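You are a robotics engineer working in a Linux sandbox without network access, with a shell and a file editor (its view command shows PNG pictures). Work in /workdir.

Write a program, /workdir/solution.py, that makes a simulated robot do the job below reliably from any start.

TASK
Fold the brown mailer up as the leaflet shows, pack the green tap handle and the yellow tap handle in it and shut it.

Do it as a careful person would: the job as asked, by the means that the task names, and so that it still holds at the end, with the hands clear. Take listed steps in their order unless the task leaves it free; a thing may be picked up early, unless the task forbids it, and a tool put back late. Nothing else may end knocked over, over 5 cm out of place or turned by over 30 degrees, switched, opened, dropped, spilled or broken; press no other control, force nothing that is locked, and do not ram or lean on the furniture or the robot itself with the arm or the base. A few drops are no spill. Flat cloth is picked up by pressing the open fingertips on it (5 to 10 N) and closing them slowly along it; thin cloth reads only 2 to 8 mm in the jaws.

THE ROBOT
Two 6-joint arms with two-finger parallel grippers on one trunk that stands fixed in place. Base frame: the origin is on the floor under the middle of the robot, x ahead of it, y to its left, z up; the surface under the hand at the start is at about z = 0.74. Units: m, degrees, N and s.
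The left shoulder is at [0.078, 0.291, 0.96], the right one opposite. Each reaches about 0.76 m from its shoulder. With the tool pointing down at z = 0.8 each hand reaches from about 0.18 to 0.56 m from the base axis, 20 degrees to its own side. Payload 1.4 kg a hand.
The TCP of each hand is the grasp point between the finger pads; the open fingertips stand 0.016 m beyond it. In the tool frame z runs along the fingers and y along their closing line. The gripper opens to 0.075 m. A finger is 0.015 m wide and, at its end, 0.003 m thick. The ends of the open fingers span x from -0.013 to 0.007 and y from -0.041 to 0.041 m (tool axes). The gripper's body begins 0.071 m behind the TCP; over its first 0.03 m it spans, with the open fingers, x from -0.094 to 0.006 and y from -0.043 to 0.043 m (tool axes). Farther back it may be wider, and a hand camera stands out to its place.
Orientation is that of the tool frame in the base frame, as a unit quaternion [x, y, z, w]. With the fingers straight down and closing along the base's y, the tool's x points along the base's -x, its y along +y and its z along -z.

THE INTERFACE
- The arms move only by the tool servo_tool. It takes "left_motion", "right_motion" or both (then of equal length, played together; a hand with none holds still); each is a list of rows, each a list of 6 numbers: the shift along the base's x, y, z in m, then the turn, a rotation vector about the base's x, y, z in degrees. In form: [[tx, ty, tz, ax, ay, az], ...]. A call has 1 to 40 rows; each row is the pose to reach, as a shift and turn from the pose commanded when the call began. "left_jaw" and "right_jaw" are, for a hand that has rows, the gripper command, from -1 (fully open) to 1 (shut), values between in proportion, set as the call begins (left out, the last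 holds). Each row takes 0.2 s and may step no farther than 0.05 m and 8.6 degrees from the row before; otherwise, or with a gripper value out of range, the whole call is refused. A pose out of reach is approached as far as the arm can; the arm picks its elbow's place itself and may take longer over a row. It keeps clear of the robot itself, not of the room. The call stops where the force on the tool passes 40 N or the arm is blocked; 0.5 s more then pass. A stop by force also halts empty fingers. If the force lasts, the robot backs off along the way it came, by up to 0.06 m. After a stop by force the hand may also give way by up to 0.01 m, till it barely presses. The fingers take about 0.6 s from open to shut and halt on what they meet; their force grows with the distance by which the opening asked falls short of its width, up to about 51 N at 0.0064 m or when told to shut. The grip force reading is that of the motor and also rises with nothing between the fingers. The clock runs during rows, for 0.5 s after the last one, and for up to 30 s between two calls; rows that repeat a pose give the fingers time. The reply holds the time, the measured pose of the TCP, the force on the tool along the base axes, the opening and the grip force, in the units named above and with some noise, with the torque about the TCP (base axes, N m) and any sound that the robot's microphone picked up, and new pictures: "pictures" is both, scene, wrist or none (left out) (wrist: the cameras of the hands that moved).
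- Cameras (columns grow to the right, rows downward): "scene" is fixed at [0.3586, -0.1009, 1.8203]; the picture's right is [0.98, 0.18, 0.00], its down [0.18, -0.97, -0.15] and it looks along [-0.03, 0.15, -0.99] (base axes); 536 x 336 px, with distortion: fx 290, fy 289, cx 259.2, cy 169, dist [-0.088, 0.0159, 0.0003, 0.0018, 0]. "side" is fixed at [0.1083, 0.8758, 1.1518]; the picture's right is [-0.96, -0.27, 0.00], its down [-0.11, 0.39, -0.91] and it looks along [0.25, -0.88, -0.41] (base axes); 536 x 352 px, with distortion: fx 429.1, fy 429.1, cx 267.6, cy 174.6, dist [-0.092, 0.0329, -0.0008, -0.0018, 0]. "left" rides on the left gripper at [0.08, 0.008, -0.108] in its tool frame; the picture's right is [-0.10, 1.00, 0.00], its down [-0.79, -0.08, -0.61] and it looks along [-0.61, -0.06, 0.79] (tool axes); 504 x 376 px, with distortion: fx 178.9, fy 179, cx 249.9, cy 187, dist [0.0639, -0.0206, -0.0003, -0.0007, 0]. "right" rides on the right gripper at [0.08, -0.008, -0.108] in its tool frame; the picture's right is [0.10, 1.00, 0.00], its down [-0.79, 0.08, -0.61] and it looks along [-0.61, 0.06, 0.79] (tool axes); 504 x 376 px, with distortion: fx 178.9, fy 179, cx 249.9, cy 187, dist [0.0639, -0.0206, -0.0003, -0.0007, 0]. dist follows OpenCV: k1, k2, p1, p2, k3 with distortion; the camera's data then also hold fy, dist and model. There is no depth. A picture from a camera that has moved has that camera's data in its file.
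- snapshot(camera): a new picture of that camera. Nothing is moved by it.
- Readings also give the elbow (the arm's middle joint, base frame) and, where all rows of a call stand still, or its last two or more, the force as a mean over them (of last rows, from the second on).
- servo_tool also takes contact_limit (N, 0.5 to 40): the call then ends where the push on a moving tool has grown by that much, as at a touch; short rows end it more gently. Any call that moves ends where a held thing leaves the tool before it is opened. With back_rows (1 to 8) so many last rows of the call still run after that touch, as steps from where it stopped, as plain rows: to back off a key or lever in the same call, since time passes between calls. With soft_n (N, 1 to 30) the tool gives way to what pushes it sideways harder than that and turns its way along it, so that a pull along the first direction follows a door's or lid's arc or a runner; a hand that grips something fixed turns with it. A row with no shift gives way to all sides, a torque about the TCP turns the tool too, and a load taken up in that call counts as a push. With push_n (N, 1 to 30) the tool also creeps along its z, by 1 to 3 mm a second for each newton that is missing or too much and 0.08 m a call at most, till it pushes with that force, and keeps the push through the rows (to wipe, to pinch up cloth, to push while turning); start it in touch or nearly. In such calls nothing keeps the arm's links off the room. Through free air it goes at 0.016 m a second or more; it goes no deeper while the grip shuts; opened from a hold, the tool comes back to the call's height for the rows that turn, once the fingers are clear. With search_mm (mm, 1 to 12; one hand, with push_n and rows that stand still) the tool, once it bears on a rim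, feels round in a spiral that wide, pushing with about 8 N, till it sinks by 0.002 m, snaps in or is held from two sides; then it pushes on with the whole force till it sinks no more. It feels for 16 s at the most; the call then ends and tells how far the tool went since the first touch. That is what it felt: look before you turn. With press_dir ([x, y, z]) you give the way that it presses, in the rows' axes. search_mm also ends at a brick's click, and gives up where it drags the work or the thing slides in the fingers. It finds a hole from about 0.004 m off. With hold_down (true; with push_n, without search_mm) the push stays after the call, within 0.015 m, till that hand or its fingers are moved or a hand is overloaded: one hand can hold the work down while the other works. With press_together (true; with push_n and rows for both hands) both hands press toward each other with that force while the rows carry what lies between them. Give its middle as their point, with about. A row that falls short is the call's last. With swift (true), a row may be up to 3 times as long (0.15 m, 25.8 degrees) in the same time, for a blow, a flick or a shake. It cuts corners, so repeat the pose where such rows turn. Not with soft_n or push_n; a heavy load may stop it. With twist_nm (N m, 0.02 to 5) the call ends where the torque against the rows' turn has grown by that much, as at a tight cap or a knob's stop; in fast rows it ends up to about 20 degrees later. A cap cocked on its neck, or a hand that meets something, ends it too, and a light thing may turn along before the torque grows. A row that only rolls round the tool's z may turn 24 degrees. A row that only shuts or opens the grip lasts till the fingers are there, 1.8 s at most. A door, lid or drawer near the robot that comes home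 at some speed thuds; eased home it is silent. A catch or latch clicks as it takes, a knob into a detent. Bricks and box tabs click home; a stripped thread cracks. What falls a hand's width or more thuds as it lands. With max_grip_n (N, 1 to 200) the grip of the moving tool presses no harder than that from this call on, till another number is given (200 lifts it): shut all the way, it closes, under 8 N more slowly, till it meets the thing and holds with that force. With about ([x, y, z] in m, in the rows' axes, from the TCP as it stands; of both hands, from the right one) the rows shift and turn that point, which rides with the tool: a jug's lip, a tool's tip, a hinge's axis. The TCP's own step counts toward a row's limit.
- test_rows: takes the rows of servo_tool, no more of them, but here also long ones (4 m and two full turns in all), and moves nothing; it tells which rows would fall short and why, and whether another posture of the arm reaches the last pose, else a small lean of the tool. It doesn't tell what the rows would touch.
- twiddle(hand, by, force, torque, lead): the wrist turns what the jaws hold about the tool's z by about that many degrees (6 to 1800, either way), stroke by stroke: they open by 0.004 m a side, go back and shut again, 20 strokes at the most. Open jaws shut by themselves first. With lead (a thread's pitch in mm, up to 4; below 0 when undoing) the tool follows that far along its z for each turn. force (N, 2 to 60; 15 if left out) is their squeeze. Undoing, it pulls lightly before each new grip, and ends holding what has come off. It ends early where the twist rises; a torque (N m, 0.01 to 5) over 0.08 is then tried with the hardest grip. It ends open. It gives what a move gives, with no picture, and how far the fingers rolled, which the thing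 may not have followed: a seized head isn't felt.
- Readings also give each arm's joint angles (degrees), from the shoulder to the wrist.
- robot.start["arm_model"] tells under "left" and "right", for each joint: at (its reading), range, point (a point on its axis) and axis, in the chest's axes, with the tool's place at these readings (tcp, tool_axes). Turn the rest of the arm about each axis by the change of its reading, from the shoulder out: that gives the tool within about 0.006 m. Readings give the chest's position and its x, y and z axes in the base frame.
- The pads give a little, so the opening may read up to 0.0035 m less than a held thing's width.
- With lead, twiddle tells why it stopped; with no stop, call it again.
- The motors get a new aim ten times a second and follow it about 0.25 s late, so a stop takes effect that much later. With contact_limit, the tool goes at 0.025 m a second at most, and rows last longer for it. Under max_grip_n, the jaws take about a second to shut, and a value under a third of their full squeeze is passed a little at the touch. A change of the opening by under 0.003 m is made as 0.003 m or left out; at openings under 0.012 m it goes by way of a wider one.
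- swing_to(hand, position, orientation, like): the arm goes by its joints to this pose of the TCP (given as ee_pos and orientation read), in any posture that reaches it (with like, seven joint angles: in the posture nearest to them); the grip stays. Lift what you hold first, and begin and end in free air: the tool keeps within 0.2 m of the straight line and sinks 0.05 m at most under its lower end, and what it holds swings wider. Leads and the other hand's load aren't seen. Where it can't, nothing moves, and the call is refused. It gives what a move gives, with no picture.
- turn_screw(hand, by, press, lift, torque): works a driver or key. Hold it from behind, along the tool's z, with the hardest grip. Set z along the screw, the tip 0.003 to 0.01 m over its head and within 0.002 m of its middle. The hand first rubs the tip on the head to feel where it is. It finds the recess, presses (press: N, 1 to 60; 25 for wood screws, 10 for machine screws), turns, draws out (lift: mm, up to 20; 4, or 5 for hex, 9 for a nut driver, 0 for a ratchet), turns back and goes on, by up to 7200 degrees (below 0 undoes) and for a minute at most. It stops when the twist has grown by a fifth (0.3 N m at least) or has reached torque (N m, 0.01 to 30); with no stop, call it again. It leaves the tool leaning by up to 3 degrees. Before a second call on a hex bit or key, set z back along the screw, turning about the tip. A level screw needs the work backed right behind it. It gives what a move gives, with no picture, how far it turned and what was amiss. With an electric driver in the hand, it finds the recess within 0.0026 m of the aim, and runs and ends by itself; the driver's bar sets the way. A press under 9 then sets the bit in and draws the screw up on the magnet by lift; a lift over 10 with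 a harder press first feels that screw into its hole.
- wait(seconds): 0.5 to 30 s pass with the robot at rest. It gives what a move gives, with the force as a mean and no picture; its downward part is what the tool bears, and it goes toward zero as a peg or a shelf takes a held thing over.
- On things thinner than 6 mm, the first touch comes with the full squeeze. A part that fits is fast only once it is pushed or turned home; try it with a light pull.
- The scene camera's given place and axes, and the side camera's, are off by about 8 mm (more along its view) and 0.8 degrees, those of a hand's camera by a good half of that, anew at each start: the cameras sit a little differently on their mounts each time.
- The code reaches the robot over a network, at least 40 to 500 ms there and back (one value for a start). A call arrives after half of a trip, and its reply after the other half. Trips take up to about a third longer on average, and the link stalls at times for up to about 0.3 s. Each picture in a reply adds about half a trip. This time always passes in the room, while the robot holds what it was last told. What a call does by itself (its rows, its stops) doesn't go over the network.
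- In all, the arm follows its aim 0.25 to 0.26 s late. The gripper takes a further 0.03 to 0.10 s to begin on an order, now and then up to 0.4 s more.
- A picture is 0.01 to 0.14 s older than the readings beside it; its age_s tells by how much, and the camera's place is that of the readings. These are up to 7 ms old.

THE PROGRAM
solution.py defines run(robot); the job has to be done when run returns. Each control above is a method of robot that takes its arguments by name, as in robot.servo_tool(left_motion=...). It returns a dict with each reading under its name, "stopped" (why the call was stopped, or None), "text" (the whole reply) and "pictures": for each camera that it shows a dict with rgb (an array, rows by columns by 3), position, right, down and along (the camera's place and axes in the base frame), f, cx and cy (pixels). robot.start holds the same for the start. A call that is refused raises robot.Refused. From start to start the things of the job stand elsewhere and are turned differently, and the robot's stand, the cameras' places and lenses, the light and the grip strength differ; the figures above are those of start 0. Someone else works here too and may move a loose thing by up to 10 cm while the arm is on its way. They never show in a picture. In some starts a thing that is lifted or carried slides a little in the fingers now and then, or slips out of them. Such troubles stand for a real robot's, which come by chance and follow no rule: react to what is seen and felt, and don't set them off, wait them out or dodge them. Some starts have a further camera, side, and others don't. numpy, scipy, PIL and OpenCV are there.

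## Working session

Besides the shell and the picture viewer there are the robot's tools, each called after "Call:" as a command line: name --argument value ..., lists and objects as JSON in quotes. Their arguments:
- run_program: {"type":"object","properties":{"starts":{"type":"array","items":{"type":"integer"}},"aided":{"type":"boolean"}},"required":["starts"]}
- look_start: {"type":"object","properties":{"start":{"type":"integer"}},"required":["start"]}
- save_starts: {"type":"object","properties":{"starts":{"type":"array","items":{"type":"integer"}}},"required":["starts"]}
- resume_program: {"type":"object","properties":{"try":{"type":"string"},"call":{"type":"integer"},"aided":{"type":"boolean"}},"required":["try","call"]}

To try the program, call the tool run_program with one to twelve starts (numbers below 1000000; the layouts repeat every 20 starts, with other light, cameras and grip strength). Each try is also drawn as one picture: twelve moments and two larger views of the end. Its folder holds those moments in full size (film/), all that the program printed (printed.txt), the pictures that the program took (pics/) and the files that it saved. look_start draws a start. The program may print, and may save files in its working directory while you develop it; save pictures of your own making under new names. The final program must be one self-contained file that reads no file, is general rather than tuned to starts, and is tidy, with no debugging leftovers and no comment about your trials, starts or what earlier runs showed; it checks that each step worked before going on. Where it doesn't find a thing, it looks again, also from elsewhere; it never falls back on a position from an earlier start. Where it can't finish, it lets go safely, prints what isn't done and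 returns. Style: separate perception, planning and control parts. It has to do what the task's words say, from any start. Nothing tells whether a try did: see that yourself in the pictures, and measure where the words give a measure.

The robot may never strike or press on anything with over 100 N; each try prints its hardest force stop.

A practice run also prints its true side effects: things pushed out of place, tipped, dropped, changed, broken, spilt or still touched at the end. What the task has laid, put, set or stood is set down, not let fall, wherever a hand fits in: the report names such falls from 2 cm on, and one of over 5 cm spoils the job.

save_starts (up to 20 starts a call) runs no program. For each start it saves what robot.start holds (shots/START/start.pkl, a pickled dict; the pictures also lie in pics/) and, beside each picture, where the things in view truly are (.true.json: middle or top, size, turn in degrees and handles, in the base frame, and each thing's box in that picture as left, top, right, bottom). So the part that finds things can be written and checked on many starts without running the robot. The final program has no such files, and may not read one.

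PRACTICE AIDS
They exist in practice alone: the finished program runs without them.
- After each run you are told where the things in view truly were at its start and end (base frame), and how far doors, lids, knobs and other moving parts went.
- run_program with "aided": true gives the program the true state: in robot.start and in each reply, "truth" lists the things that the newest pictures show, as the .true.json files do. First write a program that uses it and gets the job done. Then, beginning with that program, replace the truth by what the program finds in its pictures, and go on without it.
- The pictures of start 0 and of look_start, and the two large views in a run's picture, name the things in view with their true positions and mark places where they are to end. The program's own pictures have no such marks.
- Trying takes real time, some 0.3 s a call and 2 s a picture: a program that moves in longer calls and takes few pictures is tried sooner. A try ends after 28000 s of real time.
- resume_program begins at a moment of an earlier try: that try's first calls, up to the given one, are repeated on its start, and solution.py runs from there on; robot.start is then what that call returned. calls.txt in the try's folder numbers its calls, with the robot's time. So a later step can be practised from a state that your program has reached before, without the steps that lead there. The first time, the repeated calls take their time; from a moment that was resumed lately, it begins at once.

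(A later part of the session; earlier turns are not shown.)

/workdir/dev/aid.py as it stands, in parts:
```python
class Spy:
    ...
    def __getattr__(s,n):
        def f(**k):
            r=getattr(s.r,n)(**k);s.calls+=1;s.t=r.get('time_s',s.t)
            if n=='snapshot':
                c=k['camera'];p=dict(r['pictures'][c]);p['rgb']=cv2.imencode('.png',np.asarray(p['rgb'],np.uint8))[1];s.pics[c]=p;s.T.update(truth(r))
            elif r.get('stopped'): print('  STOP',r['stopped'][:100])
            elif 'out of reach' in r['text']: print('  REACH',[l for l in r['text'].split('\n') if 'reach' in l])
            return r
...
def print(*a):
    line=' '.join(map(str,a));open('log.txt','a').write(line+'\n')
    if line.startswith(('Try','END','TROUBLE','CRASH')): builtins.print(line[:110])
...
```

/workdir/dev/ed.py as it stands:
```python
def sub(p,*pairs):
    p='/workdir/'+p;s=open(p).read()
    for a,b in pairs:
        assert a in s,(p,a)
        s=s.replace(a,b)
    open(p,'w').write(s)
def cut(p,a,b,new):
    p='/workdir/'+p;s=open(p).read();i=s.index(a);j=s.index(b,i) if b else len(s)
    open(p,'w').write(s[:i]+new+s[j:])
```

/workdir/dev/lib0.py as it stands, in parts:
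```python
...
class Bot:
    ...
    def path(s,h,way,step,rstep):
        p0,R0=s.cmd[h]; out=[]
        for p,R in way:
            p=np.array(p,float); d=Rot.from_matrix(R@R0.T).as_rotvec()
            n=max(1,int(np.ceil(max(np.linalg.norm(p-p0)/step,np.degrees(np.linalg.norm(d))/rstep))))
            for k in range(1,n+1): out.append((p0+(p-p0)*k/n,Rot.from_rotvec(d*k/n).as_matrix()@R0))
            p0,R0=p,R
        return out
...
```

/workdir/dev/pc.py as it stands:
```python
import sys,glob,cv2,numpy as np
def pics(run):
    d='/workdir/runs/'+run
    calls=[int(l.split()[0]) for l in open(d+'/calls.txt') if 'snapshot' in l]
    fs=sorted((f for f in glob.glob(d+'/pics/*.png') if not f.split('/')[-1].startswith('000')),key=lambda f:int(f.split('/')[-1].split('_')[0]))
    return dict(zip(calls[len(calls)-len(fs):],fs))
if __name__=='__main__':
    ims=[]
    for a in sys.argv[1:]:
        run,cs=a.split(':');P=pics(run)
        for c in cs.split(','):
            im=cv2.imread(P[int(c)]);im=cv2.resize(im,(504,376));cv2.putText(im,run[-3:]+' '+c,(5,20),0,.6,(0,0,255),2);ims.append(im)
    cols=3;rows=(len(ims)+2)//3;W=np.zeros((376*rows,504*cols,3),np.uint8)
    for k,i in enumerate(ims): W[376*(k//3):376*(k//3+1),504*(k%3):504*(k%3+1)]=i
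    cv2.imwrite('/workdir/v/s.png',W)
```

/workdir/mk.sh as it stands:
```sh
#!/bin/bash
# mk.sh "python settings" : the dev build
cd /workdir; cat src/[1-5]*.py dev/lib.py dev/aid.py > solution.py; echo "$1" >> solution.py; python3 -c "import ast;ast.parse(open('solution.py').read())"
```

View /workdir/v/s.png

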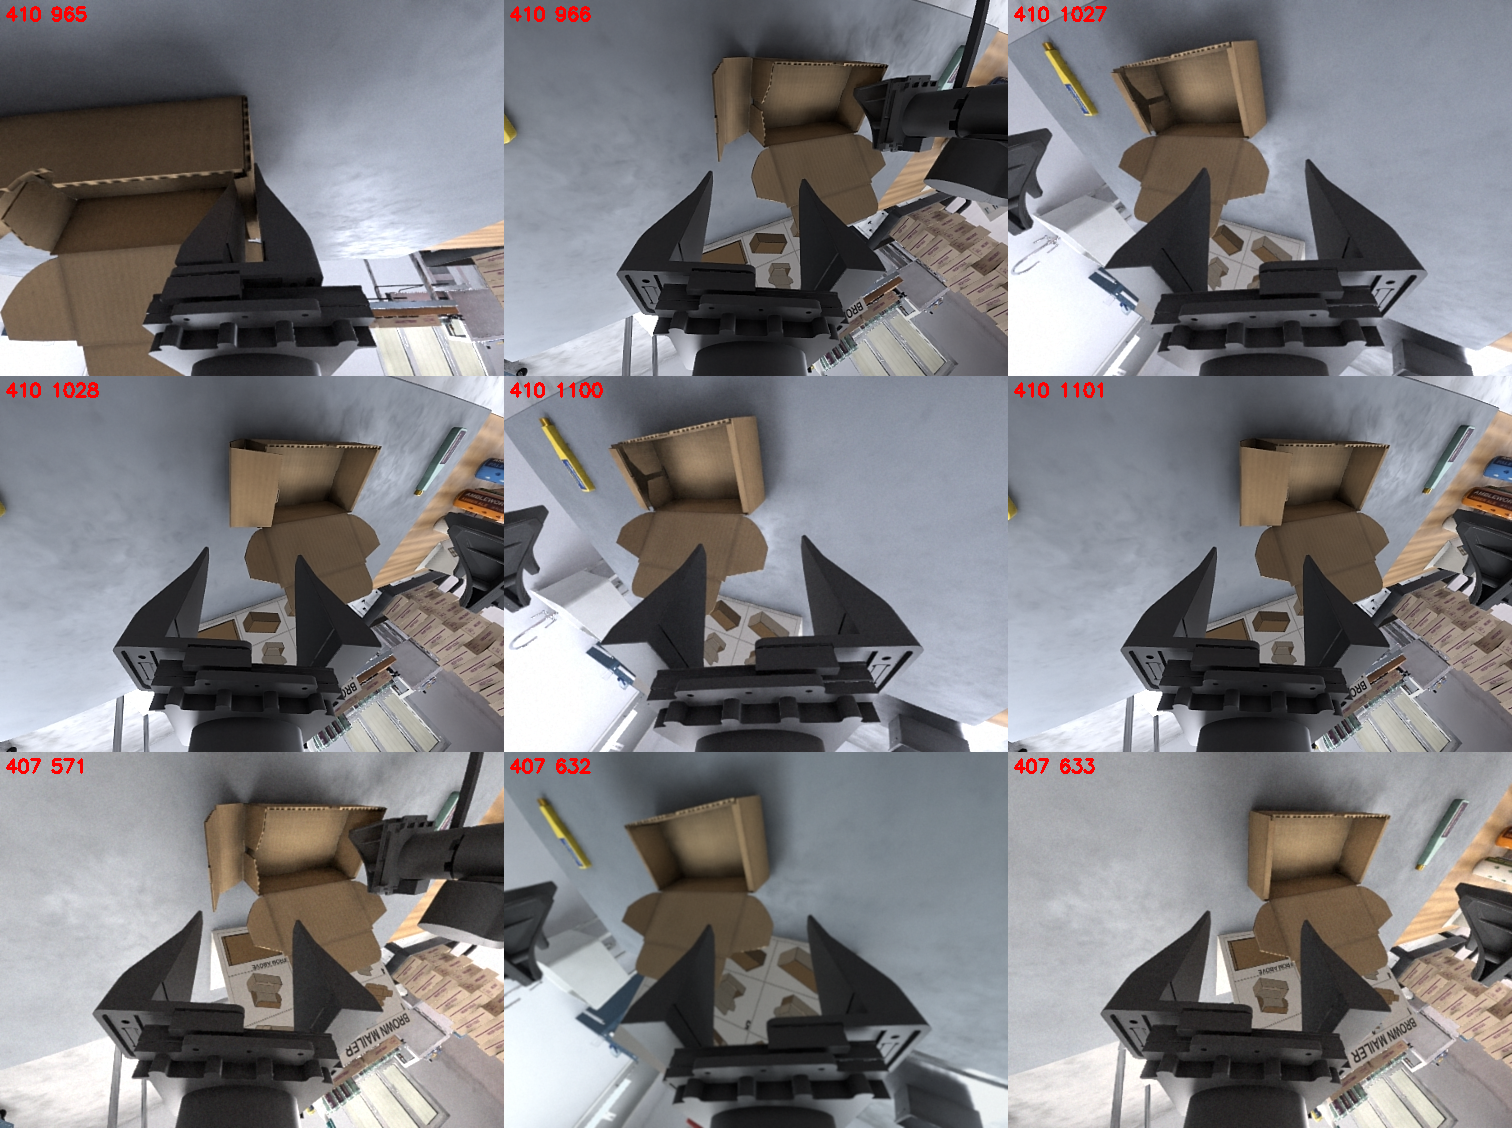

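```bash
cd /workdir; python3 - <<'E'
import sys; sys.path.insert(0,'dev')
from ed import *
sub('dev/aid.py',("            elif r.get('stopped')","            if n!='snapshot' and 'click' in r['text']: print('  CLICK',s.calls,[l[:90] for l in r['text'].split('\\n') if 'click' in l])\n            if n=='snapshot': pass\n            elif r.get('stopped')"))
E
./mk.sh "UNTIL=13;TRIES=3;TRACE=('roll_side','fold_top','fold_wing');PEEK=('scene','right','left')"; cat dev/rolls.py
```

```text
import sys,glob,re
for f in sorted(sum((glob.glob(f'/workdir/runs/{r}_*/log.txt') for r in sys.argv[1].split(',')),[])):
    L=open(f).read().split('\n');st={};n=0;row=None
    for l in L:
        for k,v in re.findall(r'(\w+)=(-?\d+)',l): st[k]=int(v)
        m=re.match(r'  c\d+ ([lr]) (\S+) m(\S+) p(\S+) o(\d+) (box\S+)?',l)
        if m:
            H=m[1].upper()
            if row is None: row=[];n=0
            n+=1
            if n in(1,5,6,7,8): row.append(f"{m[2]}{'' if n>1 else ' '+(m[6] or '')} t{st.get(H+'t',0)} i{st.get(H+'i',0)}"+(f" p{m[4]}" if n==5 else ''))
            if n==8: print(f[14:26],H,' | '.join(row))
        else: row=None
```

Call:
run_program --starts '[407,410,405,406,427,430]' --aided true

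```text
start 407: the program ran to its end; ended at 1667 s after 1326 calls; force stops 0; side effects: none; picture: runs/102_start407/film.png
truly, at the start (base frame, m): brown mailer middle [0.278, 0.008, 0.741], turned -64.0 degrees; green tap handle middle [0.486, 0.276, 0.749], turned -171.0 degrees; brown mailer inside top [0.282, 0.01, 0.743], turned -64.0 degrees; yellow tap handle middle [0.276, -0.399, 0.749], turned 7.0 degrees; brown mailer right inner wall middle [0.365, -0.173, 0.741], turned to -0.0 degrees (shut 90.0, open 0.0); brown mailer right wall top middle [0.351, -0.143, 0.741], turned to -0.0 degrees (shut 90.0, open 0.0); brown mailer back wall middle [0.352, 0.043, 0.741], turned to -0.0 degrees (shut 90.0, open 0.0); brown mailer left back ear middle [0.298, 0.153, 0.741], turned to 0.0 degrees (shut 90.0, open 0.0); brown mailer right outer wall middle [0.336, -0.113, 0.741], turned to -0.0 degrees (shut 90.0, open 0.0); brown mailer right front ear middle [0.259, -0.137, 0.741], turned to -0.0 degrees (shut 90.0, open 0.0); brown mailer left outer wall middle [0.22, 0.129, 0.741], turned to -0.0 degrees (shut 90.0, open 0.0); brown mailer left lid wing middle [0.375, 0.181, 0.741], turned to 0.0 degrees (shut 90.0, open 0.0); brown mailer lid middle [0.425, 0.078, 0.741], turned to -0.0 degrees (shut 90.0, open 0.0); brown mailer right back ear middle [0.404, -0.068, 0.741], turned to 0.0 degrees (shut 90.0, open 0.0); brown mailer left wall top middle [0.206, 0.159, 0.741], turned to -0.0 degrees (shut 90.0, open 0.0); brown mailer left inner wall middle [0.191, 0.189, 0.741], turned to -0.0 degrees (shut 90.0, open 0.0)
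truly, at the end (base frame, m): brown mailer middle [0.364, 0.001, 0.741], turned -92.0 degrees; green tap handle middle [0.386, 0.001, 0.752], turned 89.0 degrees; brown mailer inside top [0.368, 0.001, 0.743], turned -92.0 degrees; yellow tap handle middle [0.349, -0.004, 0.752], turned 91.0 degrees; brown mailer right lid wing middle [0.393, -0.109, 0.851], turned to 39.4 degrees (shut 90.0, open 0.0)
truly, parts that move: brown mailer right inner wall turns from 90 (shut) to 0 (open) degrees: -0 at the start, -0.1 to 112.6 on the way, 97.7 at the end; brown mailer right wall top turns from 90 (shut) to 0 (open) degrees: -0 at the start, -0.1 to 100 on the way, 81.6 at the end; brown mailer back wall turns from 90 (shut) to 0 (open) degrees: -0 at the start, -0.1 to 145.1 on the way, 91 at the end; brown mailer left back ear turns from 90 (shut) to 0 (open) degrees: 0 at the start, -23.6 to 164.3 on the way, 89.5 at the end; brown mailer right outer wall turns from 90 (shut) to 0 (open) degrees: -0 at the start, -0 to 90.4 on the way, 89.6 at the end; brown mailer right front ear turns from 90 (shut) to 0 (open) degrees: -0 at the start, -13.1 to 166.1 on the way, 89.5 at the end; brown mailer left outer wall turns from 90 (shut) to 0 (open) degrees: -0 at the start, -0 to 90.4 on the way, 89.6 at the end; brown mailer left lid wing turns from 90 (shut) to 0 (open) degrees: 0 at the start, 0 to 172 on the way, 95.4 at the end
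Try 1 to fold the wings: the right fingers did not get hold of a folded wing.
Try 2 to fold the wings: the right fingers did not get hold of a folded wing.
Try 3 to fold the wings: the right fingers did not get hold of a folded wing.
TROUBLE 12 fold the wings

start 410: the program ran to its end; ended at 2454 s after 1454 calls; force stops 0; side effects: handle box front is still touched; picture: runs/102_start410/film.png
truly, at the start (base frame, m): brown mailer middle [0.512, -0.14, 0.741], turned 118.0 degrees; green tap handle middle [0.699, 0.298, 0.749], turned -130.0 degrees; brown mailer inside top [0.508, -0.142, 0.743], turned 118.0 degrees; yellow tap handle middle [0.397, -0.43, 0.749], turned -70.0 degrees; brown mailer tuck flap middle [0.3, -0.251, 0.741], turned to -0.0 degrees (shut 90.0, open 0.0); brown mailer left lid wing middle [0.421, -0.316, 0.741], turned to 0.0 degrees (shut 90.0, open 0.0); brown mailer lid middle [0.368, -0.215, 0.741], turned to -0.0 degrees (shut 90.0, open 0.0); brown mailer left back ear middle [0.497, -0.286, 0.741], turned to 0.0 degrees (shut 90.0, open 0.0)
truly, at the end (base frame, m): brown mailer middle [0.382, -0.013, 0.741], turned -91.0 degrees; green tap handle middle [0.402, -0.016, 0.752], turned 89.0 degrees; brown mailer inside top [0.386, -0.013, 0.743], turned -91.0 degrees; yellow tap handle middle [0.359, -0.013, 0.752], turned 89.0 degrees; brown mailer front wall middle [0.331, -0.012, 0.772], turned to 90.1 degrees (shut 90.0, open 0.0); brown mailer left front ear middle [0.354, 0.088, 0.771], turned to 89.5 degrees (shut 90.0, open 0.0); brown mailer left wall top middle [0.383, 0.088, 0.803], turned to 82.4 degrees (shut 90.0, open 0.0); brown mailer left inner wall middle [0.383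, 0.084, 0.774], turned to 96.9 degrees (shut 90.0, open 0.0); brown mailer left outer wall middle [0.383, 0.091, 0.772], turned to 89.6 degrees (shut 90.0, open 0.0); brown mailer left back ear middle [0.412, 0.087, 0.77], turned to 89.5 degrees (shut 90.0, open 0.0); brown mailer back wall middle [0.433, -0.013, 0.772], turned to 90.2 degrees (shut 90.0, open 0.0); brown mailer left lid wing middle [0.421, 0.075, 0.855], turned to 99.5 degrees (shut 90.0, open 0.0); brown mailer right lid wing middle [0.419, -0.101, 0.855], turned to 99.6 degrees (shut 90.0, open 0.0); brown mailer lid middle [0.442, -0.013, 0.852], turned to -9.6 degrees (shut 90.0, open 0.0); brown mailer right front ear middle [0.352, -0.112, 0.771], turned to 89.5 degrees (shut 90.0, open 0.0); brown mailer right inner wall middle [0.381, -0.109, 0.774], turned to 98.1 degrees (shut 90.0, open 0.0)
truly, parts that move: brown mailer tuck flap turns from 90 (shut) to 0 (open) degrees: -0 at the start, -7 to 50.5 on the way, 49.6 at the end; brown mailer left lid wing turns from 90 (shut) to 0 (open) degrees: 0 at the start, 0 to 172 on the way, 99.5 at the end; brown mailer lid turns from 90 (shut) to 0 (open) degrees: -0 at the start, -74.5 to 10.5 on the way, -9.6 at the end; brown mailer left back ear turns from 90 (shut) to 0 (open) degrees: 0 at the start, -34 to 170.9 on the way, 89.5 at the end; brown mailer back wall turns from 90 (shut) to 0 (open) degrees: -0 at the start, -3.9 to 148.6 on the way, 90.2 at the end; brown mailer left inner wall turns from 90 (shut) to 0 (open) degrees: -0 at the start, -0.6 to 111.2 on the way, 96.9 at the end; brown mailer right inner wall turns from 90 (shut) to 0 (open) degrees: -0 at the start, -0.1 to 111.8 on the way, 98.1 at the end; brown mailer right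 wall top turns from 90 (shut) to 0 (open) degrees: -0 at the start, -0.1 to 98.4 on the way, 81.1 at the end
Try 1 to crease the front and back walls: the crease of the front stands at -4 degrees.
Try 2 to crease the front and back walls: the crease of the front stands at -1 degrees.
END t 2453.1

start 405: the program ran to its end; ended at 2146 s after 1266 calls; force stops 0; side effects: handle box front is still touched; picture: runs/102_start405/film.png
truly, at the start (base frame, m): brown mailer middle [0.272, 0.016, 0.741], turned -91.0 degrees; green tap handle middle [0.482, 0.293, 0.749], turned -106.0 degrees; brown mailer inside top [0.276, 0.016, 0.743], turned -91.0 degrees; yellow tap handle middle [0.277, -0.461, 0.749], turned -99.0 degrees; brown mailer left back ear middle [0.354, 0.137, 0.741], turned to 0.0 degrees (shut 90.0, open 0.0); brown mailer left outer wall middle [0.274, 0.15, 0.741], turned to -0.0 degrees (shut 90.0, open 0.0); brown mailer left wall top middle [0.274, 0.183, 0.741], turned to -0.0 degrees (shut 90.0, open 0.0); brown mailer back wall middle [0.354, 0.015, 0.741], turned to -0.0 degrees (shut 90.0, open 0.0); brown mailer left lid wing middle [0.436, 0.128, 0.741], turned to 0.0 degrees (shut 90.0, open 0.0); brown mailer left inner wall middle [0.275, 0.216, 0.741], turned to -0.0 degrees (shut 90.0, open 0.0); brown mailer left front ear middle [0.193, 0.139, 0.741], turned to -0.0 degrees (shut 90.0, open 0.0); brown mailer lid middle [0.434, 0.014, 0.741], turned to -0.0 degrees (shut 90.0, open 0.0); brown mailer front wall middle [0.19, 0.017, 0.741], turned to 0.0 degrees (shut 90.0, open 0.0); brown mailer tuck flap middle [0.511, 0.013, 0.741], turned to -0.0 degrees (shut 90.0, open 0.0); brown mailer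 right back ear middle [0.351, -0.108, 0.741], turned to 0.0 degrees (shut 90.0, open 0.0); brown mailer right outer wall middle [0.27, -0.118, 0.741], turned to -0.0 degrees (shut 90.0, open 0.0)
truly, at the end (base frame, m): brown mailer middle [0.382, -0.004, 0.741], turned -89.0 degrees; green tap handle middle [0.401, -0.002, 0.752], turned -88.0 degrees; brown mailer inside top [0.386, -0.004, 0.743], turned -89.0 degrees; yellow tap handle middle [0.363, -0.004, 0.752], turned 87.0 degrees; brown mailer front wall middle [0.33, -0.005, 0.772], turned to 90.1 degrees (shut 90.0, open 0.0); brown mailer left front ear middle [0.351, 0.096, 0.771], turned to 89.5 degrees (shut 90.0, open 0.0); brown mailer left wall top middle [0.38, 0.096, 0.803], turned to 82.2 degrees (shut 90.0, open 0.0); brown mailer left inner wall middle [0.38, 0.092, 0.774], turned to 97.0 degrees (shut 90.0, open 0.0); brown mailer left outer wall middle [0.38, 0.1, 0.772], turned to 89.6 degrees (shut 90.0, open 0.0); brown mailer left back ear middle [0.409, 0.097, 0.771], turned to 89.5 degrees (shut 90.0, open 0.0); brown mailer back wall middle [0.433, -0.003, 0.772], turned to 89.9 degrees (shut 90.0, open 0.0); brown mailer left lid wing middle [0.416, 0.085, 0.855], turned to 100.2 degrees (shut 90.0, open 0.0); brown mailer right lid wing middle [0.42, -0.091, 0.855], turned to 100.6 degrees (shut 90.0, open 0.0); brown mailer lid middle [0.44, -0.003, 0.852], turned to -7.3 degrees (shut 90.0, open 0.0); brown mailer right front ear middle [0.355, -0.105, 0.771], turned to 89.5 degrees (shut 90.0, open 0.0); brown mailer right inner wall middle [0.384, -0.1, 0.774], turned to 96.0 degrees (shut 90.0, open 0.0)
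truly, parts that move: brown mailer left back ear turns from 90 (shut) to 0 (open) degrees: 0 at the start, -25.9 to 171.1 on the way, 89.5 at the end; brown mailer left outer wall turns from 90 (shut) to 0 (open) degrees: -0 at the start, -0 to 90.4 on the way, 89.6 at the end; brown mailer left wall top turns from 90 (shut) to 0 (open) degrees: -0 at the start, -0.1 to 98.8 on the way, 82.2 at the end; brown mailer back wall turns from 90 (shut) to 0 (open) degrees: -0 at the start, -0 to 145.9 on the way, 89.9 at the end; brown mailer left lid wing turns from 90 (shut) to 0 (open) degrees: 0 at the start, 0 to 172 on the way, 100.2 at the end; brown mailer left inner wall turns from 90 (shut) to 0 (open) degrees: -0 at the start, -1.4 to 110.9 on the way, 97 at the end; brown mailer left front ear turns from 90 (shut) to 0 (open) degrees: -0 at the start, -4.1 to 171.9 on the way, 89.5 at the end; brown mailer lid turns from 90 (shut) to 0 (open) degrees: -0 at the start, -72.2 to 12.8 on the way, -7.3 at the end
Try 1 to fold the wings: the left fingers did not get hold of a folded wing.
END t 2143.6

start 406: the program ran to its end; ended at 1767 s after 1261 calls; force stops 0; side effects: handle box front is still touched; picture: runs/102_start406/film.png
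truly, at the start (base frame, m): brown mailer middle [0.267, -0.107, 0.741], turned -93.0 degrees; green tap handle middle [0.508, 0.257, 0.749], turned 135.0 degrees; brown mailer inside top [0.271, -0.107, 0.743], turned -93.0 degrees; yellow tap handle middle [0.408, -0.404, 0.749], turned -19.0 degrees; brown mailer right inner wall middle [0.256, -0.307, 0.741], turned to -0.0 degrees (shut 90.0, open 0.0); brown mailer right wall top middle [0.258, -0.275, 0.741], turned to -0.0 degrees (shut 90.0, open 0.0); brown mailer right outer wall middle [0.26, -0.241, 0.741], turned to -0.0 degrees (shut 90.0, open 0.0); brown mailer right front ear middle [0.18, -0.225, 0.741], turned to -0.0 degrees (shut 90.0, open 0.0); brown mailer right back ear middle [0.341, -0.234, 0.741], turned to 0.0 degrees (shut 90.0, open 0.0); brown mailer left inner wall middle [0.279, 0.094, 0.741], turned to -0.0 degrees (shut 90.0, open 0.0); brown mailer left wall top middle [0.277, 0.061, 0.741], turned to -0.0 degrees (shut 90.0, open 0.0); brown mailer right lid wing middle [0.423, -0.23, 0.741], turned to 0.0 degrees (shut 90.0, open 0.0); brown mailer left outer wall middle [0.275, 0.027, 0.741], turned to -0.0 degrees (shut 90.0, open 0.0)
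truly, at the end (base frame, m): brown mailer middle [0.381, -0.011, 0.741], turned -91.0 degrees; green tap handle middle [0.404, -0.014, 0.752], turned 87.0 degrees; brown mailer inside top [0.385, -0.011, 0.743], turned -91.0 degrees; yellow tap handle middle [0.365, -0.011, 0.752], turned 87.0 degrees; brown mailer front wall middle [0.329, -0.01, 0.772], turned to 90.1 degrees (shut 90.0, open 0.0); brown mailer left front ear middle [0.353, 0.089, 0.771], turned to 89.5 degrees (shut 90.0, open 0.0); brown mailer left wall top middle [0.382, 0.089, 0.803], turned to 82.2 degrees (shut 90.0, open 0.0); brown mailer left inner wall middle [0.382, 0.085, 0.774], turned to 97.0 degrees (shut 90.0, open 0.0); brown mailer left outer wall middle [0.382, 0.093, 0.772], turned to 89.6 degrees (shut 90.0, open 0.0); brown mailer left back ear middle [0.41, 0.089, 0.77], turned to 89.5 degrees (shut 90.0, open 0.0); brown mailer left lid wing middle [0.416, 0.078, 0.855], turned to 97.6 degrees (shut 90.0, open 0.0); brown mailer back wall middle [0.432, -0.011, 0.772], turned to 90.2 degrees (shut 90.0, open 0.0); brown mailer right lid wing middle [0.414, -0.1, 0.855], turned to 97.6 degrees (shut 90.0, open 0.0); brown mailer lid middle [0.437, -0.011, 0.852], turned to -6.2 degrees (shut 90.0, open 0.0); brown mailer right front ear middle [0.351, -0.111, 0.771], turned to 89.5 degrees (shut 90.0, open 0.0); brown mailer right inner wall middle [0.38, -0.107, 0.774], turned to 96.5 degrees (shut 90.0, open 0.0)
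truly, parts that move: brown mailer right inner wall turns from 90 (shut) to 0 (open) degrees: -0 at the start, -0 to 110.7 on the way, 96.5 at the end; brown mailer right wall top turns from 90 (shut) to 0 (open) degrees: -0 at the start, -0.1 to 99.9 on the way, 82.7 at the end; brown mailer right outer wall turns from 90 (shut) to 0 (open) degrees: -0 at the start, -0 to 90.4 on the way, 89.6 at the end; brown mailer right front ear turns from 90 (shut) to 0 (open) degrees: -0 at the start, -8.8 to 168.7 on the way, 89.5 at the end; brown mailer right back ear turns from 90 (shut) to 0 (open) degrees: 0 at the start, -25.9 to 163.4 on the way, 89.5 at the end; brown mailer left inner wall turns from 90 (shut) to 0 (open) degrees: -0 at the start, -0.9 to 111.4 on the way, 97 at the end; brown mailer left wall top turns from 90 (shut) to 0 (open) degrees: -0 at the start, -0 to 99.4 on the way, 82.2 at the end; brown mailer right lid wing turns from 90 (shut) to 0 (open) degrees: 0 at the start, 0 to 172 on the way, 97.6 at the end
Try 1 to pack the handles: the right fingers did not get hold of the yellow handle.
Try 1 to fold the wings: the left fingers did not get hold of a folded wing.
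END t 1766.1

start 427: the program ran to its end; ended at 190 s after 133 calls; force stops 0; side effects: none; picture: runs/102_start427/film.png
truly, at the start (base frame, m): brown mailer middle [0.278, 0.008, 0.741], turned -64.0 degrees; green tap handle middle [0.486, 0.276, 0.749], turned -171.0 degrees; brown mailer inside top [0.282, 0.01, 0.743], turned -64.0 degrees; yellow tap handle middle [0.276, -0.399, 0.749], turned 7.0 degrees; brown mailer left back ear middle [0.298, 0.153, 0.741], turned to 0.0 degrees (shut 90.0, open 0.0); brown mailer back wall middle [0.352, 0.043, 0.741], turned to -0.0 degrees (shut 90.0, open 0.0); brown mailer left outer wall middle [0.22, 0.129, 0.741], turned to -0.0 degrees (shut 90.0, open 0.0); brown mailer left lid wing middle [0.375, 0.181, 0.741], turned to 0.0 degrees (shut 90.0, open 0.0); brown mailer right inner wall middle [0.365, -0.173, 0.741], turned to -0.0 degrees (shut 90.0, open 0.0); brown mailer left wall top middle [0.206, 0.159, 0.741], turned to -0.0 degrees (shut 90.0, open 0.0); brown mailer right wall top middle [0.351, -0.143, 0.741], turned to -0.0 degrees (shut 90.0, open 0.0); brown mailer lid middle [0.425, 0.078, 0.741], turned to -0.0 degrees (shut 90.0, open 0.0); brown mailer left inner wall middle [0.191, 0.189, 0.741], turned to -0.0 degrees (shut 90.0, open 0.0); brown mailer right outer wall middle [0.336, -0.113, 0.741], turned to -0.0 degrees (shut 90.0, open 0.0); brown mailer left front ear middle [0.153, 0.083, 0.741], turned to -0.0 degrees (shut 90.0, open 0.0); brown mailer right front ear middle [0.259, -0.137, 0.741], turned to -0.0 degrees (shut 90.0, open 0.0)
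truly, at the end (base frame, m): brown mailer middle [0.278, 0.008, 0.741], turned -64.0 degrees; green tap handle middle [0.399, 0.414, 0.749], turned 180.0 degrees; brown mailer inside top [0.282, 0.01, 0.743], turned -64.0 degrees; yellow tap handle middle [0.214, -0.325, 0.749], turned 1.0 degrees; brown mailer left inner wall middle [0.191, 0.189, 0.741], turned to -0.0 degrees (shut 90.0, open 0.0); brown mailer left lid wing middle [0.375, 0.181, 0.741], turned to 0.0 degrees (shut 90.0, open 0.0); brown mailer right inner wall middle [0.365, -0.173, 0.741], turned to -0.0 degrees (shut 90.0, open 0.0); brown mailer left back ear middle [0.298, 0.153, 0.741], turned to 0.0 degrees (shut 90.0, open 0.0); brown mailer left wall top middle [0.206, 0.159, 0.741], turned to -0.0 degrees (shut 90.0, open 0.0); brown mailer right wall top middle [0.351, -0.143, 0.741], turned to -0.0 degrees (shut 90.0, open 0.0); brown mailer right front ear middle [0.259, -0.137, 0.741], turned to -0.0 degrees (shut 90.0, open 0.0)
truly, parts that move: brown mailer left back ear turns from 90 (shut) to 0 (open) degrees: 0 at the start, 0 to 0 on the way, 0 at the end; brown mailer back wall turns from 90 (shut) to 0 (open) degrees: -0 at the start, -0 to -0 on the way, -0 at the end; brown mailer left outer wall turns from 90 (shut) to 0 (open) degrees: -0 at the start, -0 to -0 on the way, -0 at the end; brown mailer left lid wing turns from 90 (shut) to 0 (open) degrees: 0 at the start, 0 to 0 on the way, 0 at the end; brown mailer right inner wall turns from 90 (shut) to 0 (open) degrees: -0 at the start, -0 to -0 on the way, -0 at the end; brown mailer left wall top turns from 90 (shut) to 0 (open) degrees: -0 at the start, -0 to -0 on the way, -0 at the end; brown mailer right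 wall top turns from 90 (shut) to 0 (open) degrees: -0 at the start, -0 to -0 on the way, -0 at the end; brown mailer lid turns from 90 (shut) to 0 (open) degrees: -0 at the start, -0 to -0 on the way, -0 at the end
Try 1 to lay the handles aside: the right fingers did not get hold of the yellow handle.
Try 2 to lay the handles aside: the yellow handle is nowhere to be seen.
Try 3 to lay the handles aside: the yellow handle is nowhere to be seen.
TROUBLE 1 lay the handles aside

start 430: the program ran to its end; ended at 1196 s after 607 calls; force stops 0; side effects: none; picture: runs/102_start430/film.png
truly, at the start (base frame, m): brown mailer middle [0.512, -0.14, 0.741], turned 118.0 degrees; green tap handle middle [0.699, 0.298, 0.749], turned -130.0 degrees; brown mailer inside top [0.508, -0.142, 0.743], turned 118.0 degrees; yellow tap handle middle [0.397, -0.43, 0.749], turned -70.0 degrees; brown mailer lid middle [0.368, -0.215, 0.741], turned to -0.0 degrees (shut 90.0, open 0.0); brown mailer tuck flap middle [0.3, -0.251, 0.741], turned to -0.0 degrees (shut 90.0, open 0.0); brown mailer right lid wing middle [0.315, -0.114, 0.741], turned to 0.0 degrees (shut 90.0, open 0.0); brown mailer back wall middle [0.439, -0.178, 0.741], turned to -0.0 degrees (shut 90.0, open 0.0); brown mailer left lid wing middle [0.421, -0.316, 0.741], turned to 0.0 degrees (shut 90.0, open 0.0); brown mailer right back ear middle [0.384, -0.069, 0.741], turned to 0.0 degrees (shut 90.0, open 0.0); brown mailer left back ear middle [0.497, -0.286, 0.741], turned to 0.0 degrees (shut 90.0, open 0.0); brown mailer right outer wall middle [0.45, -0.021, 0.741], turned to -0.0 degrees (shut 90.0, open 0.0); brown mailer right wall top middle [0.434, 0.009,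 0.741], turned to -0.0 degrees (shut 90.0, open 0.0); brown mailer left outer wall middle [0.574, -0.259, 0.741], turned to -0.0 degrees (shut 90.0, open 0.0); brown mailer right inner wall middle [0.419, 0.038, 0.741], turned to -0.0 degrees (shut 90.0, open 0.0); brown mailer left wall top middle [0.59, -0.289, 0.741], turned to -0.0 degrees (shut 90.0, open 0.0)
truly, at the end (base frame, m): brown mailer middle [0.398, -0.016, 0.744], turned -93.0 degrees; green tap handle middle [0.417, 0.4, 0.749], turned 179.0 degrees; brown mailer inside top [0.402, -0.016, 0.745], turned -93.0 degrees; yellow tap handle middle [0.396, -0.423, 0.749], turned -3.0 degrees; brown mailer right inner wall middle [0.388, -0.217, 0.743], turned to -0.1 degrees (shut 90.0, open 0.0); brown mailer left inner wall middle [0.408, 0.184, 0.745], turned to 0.0 degrees (shut 90.0, open 0.0); brown mailer right wall top middle [0.389, -0.184, 0.743], turned to -0.0 degrees (shut 90.0, open 0.0); brown mailer left wall top middle [0.406, 0.151, 0.744], turned to 0.1 degrees (shut 90.0, open 0.0)
truly, parts that move: brown mailer lid turns from 90 (shut) to 0 (open) degrees: -0 at the start, -0.7 to 3.1 on the way, 0.2 at the end; brown mailer tuck flap turns from 90 (shut) to 0 (open) degrees: -0 at the start, -0.2 to 0.2 on the way, 0.2 at the end; brown mailer right lid wing turns from 90 (shut) to 0 (open) degrees: 0 at the start, 0 to 49.2 on the way, 22.6 at the end; brown mailer back wall turns from 90 (shut) to 0 (open) degrees: -0 at the start, -3.9 to 1.4 on the way, 1 at the end; brown mailer left lid wing turns from 90 (shut) to 0 (open) degrees: 0 at the start, 0 to 0.6 on the way, 0.6 at the end; brown mailer right back ear turns from 90 (shut) to 0 (open) degrees: 0 at the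 start, 0 to 0.2 on the way, 0.2 at the end; brown mailer left back ear turns from 90 (shut) to 0 (open) degrees: 0 at the start, 0 to 0.9 on the way, 0.9 at the end; brown mailer right outer wall turns from 90 (shut) to 0 (open) degrees: -0 at the start, -0.2 to 0.1 on the way, -0.1 at the end
Try 1 to crease the front and back walls: the crease of the front stands at -5 degrees.
Try 2 to crease the front and back walls: the crease of the front stands at -6 degrees.
Try 3 to crease the front and back walls: the crease of the front stands at -6 degrees.
TROUBLE 3 crease the front and back walls
```

```bash
cd /workdir; sed -n '/== 12/,$p' runs/102_start407/log.txt | grep -v "^ *at\|state" | cut -c1-120 | sed -n '26,72p'; echo; sed -n '/== 12/,$p' runs/102_start405/log.txt | cut -c1-120 | head -20;  echo; sed -n '/== 12/,$p' runs/102_start406/log.txt | cut -c1-120 | head -20
```

```text
54 fold_wings c977 [373.9, 3.6, -1.0] d[4, 2, 0] e[-0.6, -0.2, 0.8] fit336  | 
  pinch the near wall 2.4
55 fold_wings c992 [375.9, -0.4, 2.3] d[0, 4, 1] e[-1.5, -0.2, 0.1] fit184  | 
  c1000 r 88,128,97 m1,0,1 p0,0,0 o54 box2,0,0 
  c1004 r 75,127,100 m4,-1,2 p-1,0,0 o54 box2,0,0 
  c1008 r 68,126,103 m2,-1,1 p-1,0,0 o54 box2,0,0 Rw=27
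  c1012 r 60,124,102 m1,-1,3 p-1,0,0 o54 box2,0,0 Rw=34
  c1016 r 57,123,100 m0,0,4 p-1,1,0 o54 box2,0,0 
  c1020 r 55,120,100 m-3,0,3 p-1,1,0 o54 box2,0,0 Rw=40
  c1024 r 50,115,99 m-1,-1,3 p-1,2,0 o54 box2,0,0 Rw=54
  c1028 r 44,110,100 m2,-2,3 p-1,2,0 o54 box2,0,0 Rw=64
  c1032 r 45,106,104 m-1,-1,3 p-1,2,0 o54 box2,0,0 Rw=67
  c1036 r 47,102,104 m-3,0,5 p0,2,0 o54 box2,0,0 Rw=73
  c1040 r 64,94,122 m-17,-3,-10 p0,2,0 o53 box2,0,0 lid=13 Rw=37
  c1044 r 64,94,115 m-16,2,-3 p0,2,0 o54 box1,0,-1 
  c1048 r 65,92,118 m-15,5,-6 p1,2,0 o54 box2,1,0 
  c1052 r 69,87,117 m-16,6,-5 p1,2,0 o54 box3,3,1 
  c1056 r 71,72,125 m-14,-6,-13 p1,2,0 o54 box3,3,1 
  c1060 r 72,67,124 m-10,-6,-13 p2,2,0 o54 box3,3,1 
  c1064 r 74,64,120 m-8,-5,-10 p2,1,0 o54 box3,3,1 
  c1068 r 64,64,115 m-19,3,-13 p0,0,0 o34 box3,3,1 
  c1072 r 57,64,112 m-8,3,-9 p0,0,0 o17 box3,3,1 
  c1076 r 51,63,104 m-1,2,-1 p0,0,0 o0 box3,3,1 
  pinch a folded wing 0.0
Try 1 to fold the wings: the right fingers did not get hold of a folded wing.
57 take_stock c1093 [375.0, 2.8, 2.0] d[-1, 3, 0] e[-0.4, 0.0, 0.7] fit356 tuck=43 | 
58 fold_wings c1096 [374.9, 2.9, 2.0] d[0, 0, 0] e[-0.5, 0.0, 0.7] fit358  | 
  pinch the near wall 2.4
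59 fold_wings c1111 [375.9, -1.9, 2.6] d[0, 2, 2] e[-1.4, 0.3, 0.4] fit207 lid=3 | 
  c1119 r 79,127,101 m2,-1,4 p0,0,0 o54 box1,0,0 
  c1123 r 69,127,100 m4,-1,5 p-1,0,0 o54 box1,0,0 
  c1127 r 63,126,100 m4,-1,4 p-1,0,0 o54 box1,0,0 
  c1131 r 59,123,103 m2,-3,1 p-1,0,0 o53 box1,0,0 Rw=39
  c1135 r 54,121,100 m2,-2,4 p-1,1,0 o53 box1,0,0 Rw=45
  c1139 r 48,118,98 m4,-2,6 p-1,1,0 o53 box1,0,0 Rw=54
  c1143 r 46,114,99 m2,-2,4 p-1,1,0 o53 box1,0,0 Rw=61
  c1147 r 40,110,98 m6,-1,5 p-1,2,0 o53 box1,0,0 Rw=69
  c1151 r 43,105,103 m2,-2,4 p-1,2,0 o53 box1,0,0 Rw=70
  c1155 r 45,102,105 m-1,0,4 p0,2,0 o53 box1,0,0 Rw=75
  c1159 r 63,94,122 m-16,-3,-11 p0,2,0 o53 box1,1,0 lid=14 Rw=39
  c1163 r 63,94,117 m-15,2,-5 p0,2,0 o53 box0,1,0 
  c1167 r 65,81,126 m-14,-6,-14 p1,2,0 o53 box1,1,0 
  c1171 r 65,75,128 m-11,-7,-16 p1,2,0 o53 box0,1,0 
  c1175 r 67,69,126 m-10,-8,-14 p1,2,0 o53 box0,1,-1 
  c1179 r 69,66,121 m-8,-7,-10 p2,2,0 o53 box0,1,-1 
  c1183 r 71,66,117 m-5,-3,-6 p2,1,0 o53 box0,1,-1 
  c1187 r 61,65,112 m-16,4,-10 p0,0,0 o33 box0,1,-1 

== 12 fold the wings call 929 t 1757
  c937 l 90,128,100 m-1,-1,-3 p0,0,0 o54 box2,0,1 
  c941 l 77,127,101 m2,1,0 p-1,0,0 o54 box2,0,1 Lw=8
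  c945 l 69,126,105 m1,1,-1 p-1,0,0 o54 box2,0,1 Lw=11
  c949 l 66,126,106 m-4,0,-2 p-1,-1,0 o54 box2,0,1 
  c953 l 60,123,106 m-4,0,-2 p-2,-1,0 o54 box2,0,1 lid=10 Lw=14
  c957 l 56,119,105 m-4,1,-2 p-2,-2,0 o54 box2,0,1 Lw=23
  c961 l 48,113,103 m0,3,0 p-2,-3,0 o54 box2,0,1 Lw=45
  c965 l 45,109,102 m1,3,1 p-1,-3,0 o54 box1,0,1 Lw=57
  c969 l 46,105,107 m-2,2,-1 p-1,-3,0 o54 box1,0,1 Lw=62
  c973 l 50,102,112 m-5,0,-3 p-1,-3,0 o54 box1,0,1 Lw=65
  c977 l 55,98,116 m-9,-2,-4 p0,-3,0 o54 box1,-1,1 Lw=62
  c981 l 58,97,117 m-10,-6,-5 p1,-3,0 o54 box1,-1,1 Lw=53
  c985 l 63,91,120 m-12,-4,-8 p1,-4,0 o54 box1,-3,0 Lw=38
  c989 l 66,89,116 m-12,-8,-5 p2,-4,0 o54 box2,-3,0 
  c993 l 72,87,117 m-15,-10,-5 p3,-4,0 o54 box2,-5,-1 lid=8
  c997 l 73,73,117 m-12,0,-6 p3,-3,0 o54 box3,-7,-2 lid=12
  c1001 l 77,69,118 m-12,0,-8 p3,-2,0 o54 box3,-7,-2 lid=8
  c1005 l 64,69,114 m-19,-8,-11 p0,0,0 o34 box2,-7,-1 lid=13
  c1009 l 58,64,110 m-10,-3,-7 p0,0,0 o18 box2,-7,-1 

== 12 fold the wings call 927 t 1486
  c935 l 90,131,96 m0,-3,1 p0,0,0 o54 box3,-1,0 
  c939 l 78,129,100 m2,-1,2 p-1,0,0 o54 box3,-1,0 Lw=7
  c943 l 69,128,103 m0,-1,1 p-1,0,0 o54 box3,-1,0 Lw=11
  c947 l 63,127,106 m-2,-1,-1 p-1,-1,0 o54 box3,-1,0 
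  c951 l 60,126,105 m-4,-3,-1 p-2,-1,0 o54 box3,-1,0 lid=8 Lw=14
  c955 l 53,121,103 m-1,-1,0 p-2,-2,0 o54 box3,-1,0 lid=11 Lw=26
  c959 l 47,115,102 m1,1,1 p-2,-3,0 o54 box3,-1,0 Lw=44
  c963 l 43,110,101 m2,2,2 p-2,-3,0 o54 box3,-1,0 Lw=58
  c967 l 46,107,106 m-2,0,0 p-1,-3,0 o54 box3,-1,0 
  c971 l 50,103,111 m-5,-1,-2 p-1,-3,0 o54 box2,-1,0 
  c975 l 55,99,117 m-9,-3,-5 p0,-4,0 o54 box2,-1,0 Lw=53
  c979 l 60,96,119 m-12,-4,-7 p1,-4,0 o54 box2,-1,0 Lw=35
  c983 l 62,93,118 m-11,-7,-6 p1,-5,0 o54 box2,-2,0 
  c987 l 65,79,120 m-12,2,-8 p2,-5,0 o54 box2,-2,0 
  c991 l 67,76,119 m-10,1,-7 p2,-3,0 o54 box2,-2,0 
  c995 l 71,73,117 m-10,0,-6 p2,-2,0 o54 box2,-2,0 lid=8
  c999 l 74,71,116 m-8,-1,-6 p2,-1,0 o54 box2,-2,0 lid=6 tuck=50
  c1003 l 59,68,114 m-14,-6,-11 p0,0,0 o34 box2,-2,0 lid=13
  c1007 l 56,63,108 m-7,-2,-6 p0,0,0 o18 box2,-2,0 lid=11
```

```bash
cd /workdir; python3 - <<'E'
import sys,cv2,numpy as np; sys.path.insert(0,'dev')
from pc import pics
P=pics('102_start407');Q=pics('102_start405')
def crop(f,box,k=2.2):
    im=cv2.imread(f)[box[1]:box[3],box[0]:box[2]];return cv2.resize(im,(460,400),interpolation=cv2.INTER_CUBIC)
rows=[np.hstack([crop(P[c],(100,30,330,230)) for c in (1031,1035,1039)]),np.hstack([crop(Q[c],(180,30,410,230)) for c in (969,977,985)])]
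cv2.imwrite('v/s.png',np.vstack(rows)); print(P[1031],Q[969])
E
```

```text
/workdir/runs/102_start407/pics/1071_right.png /workdir/runs/102_start405/pics/1011_left.png
```

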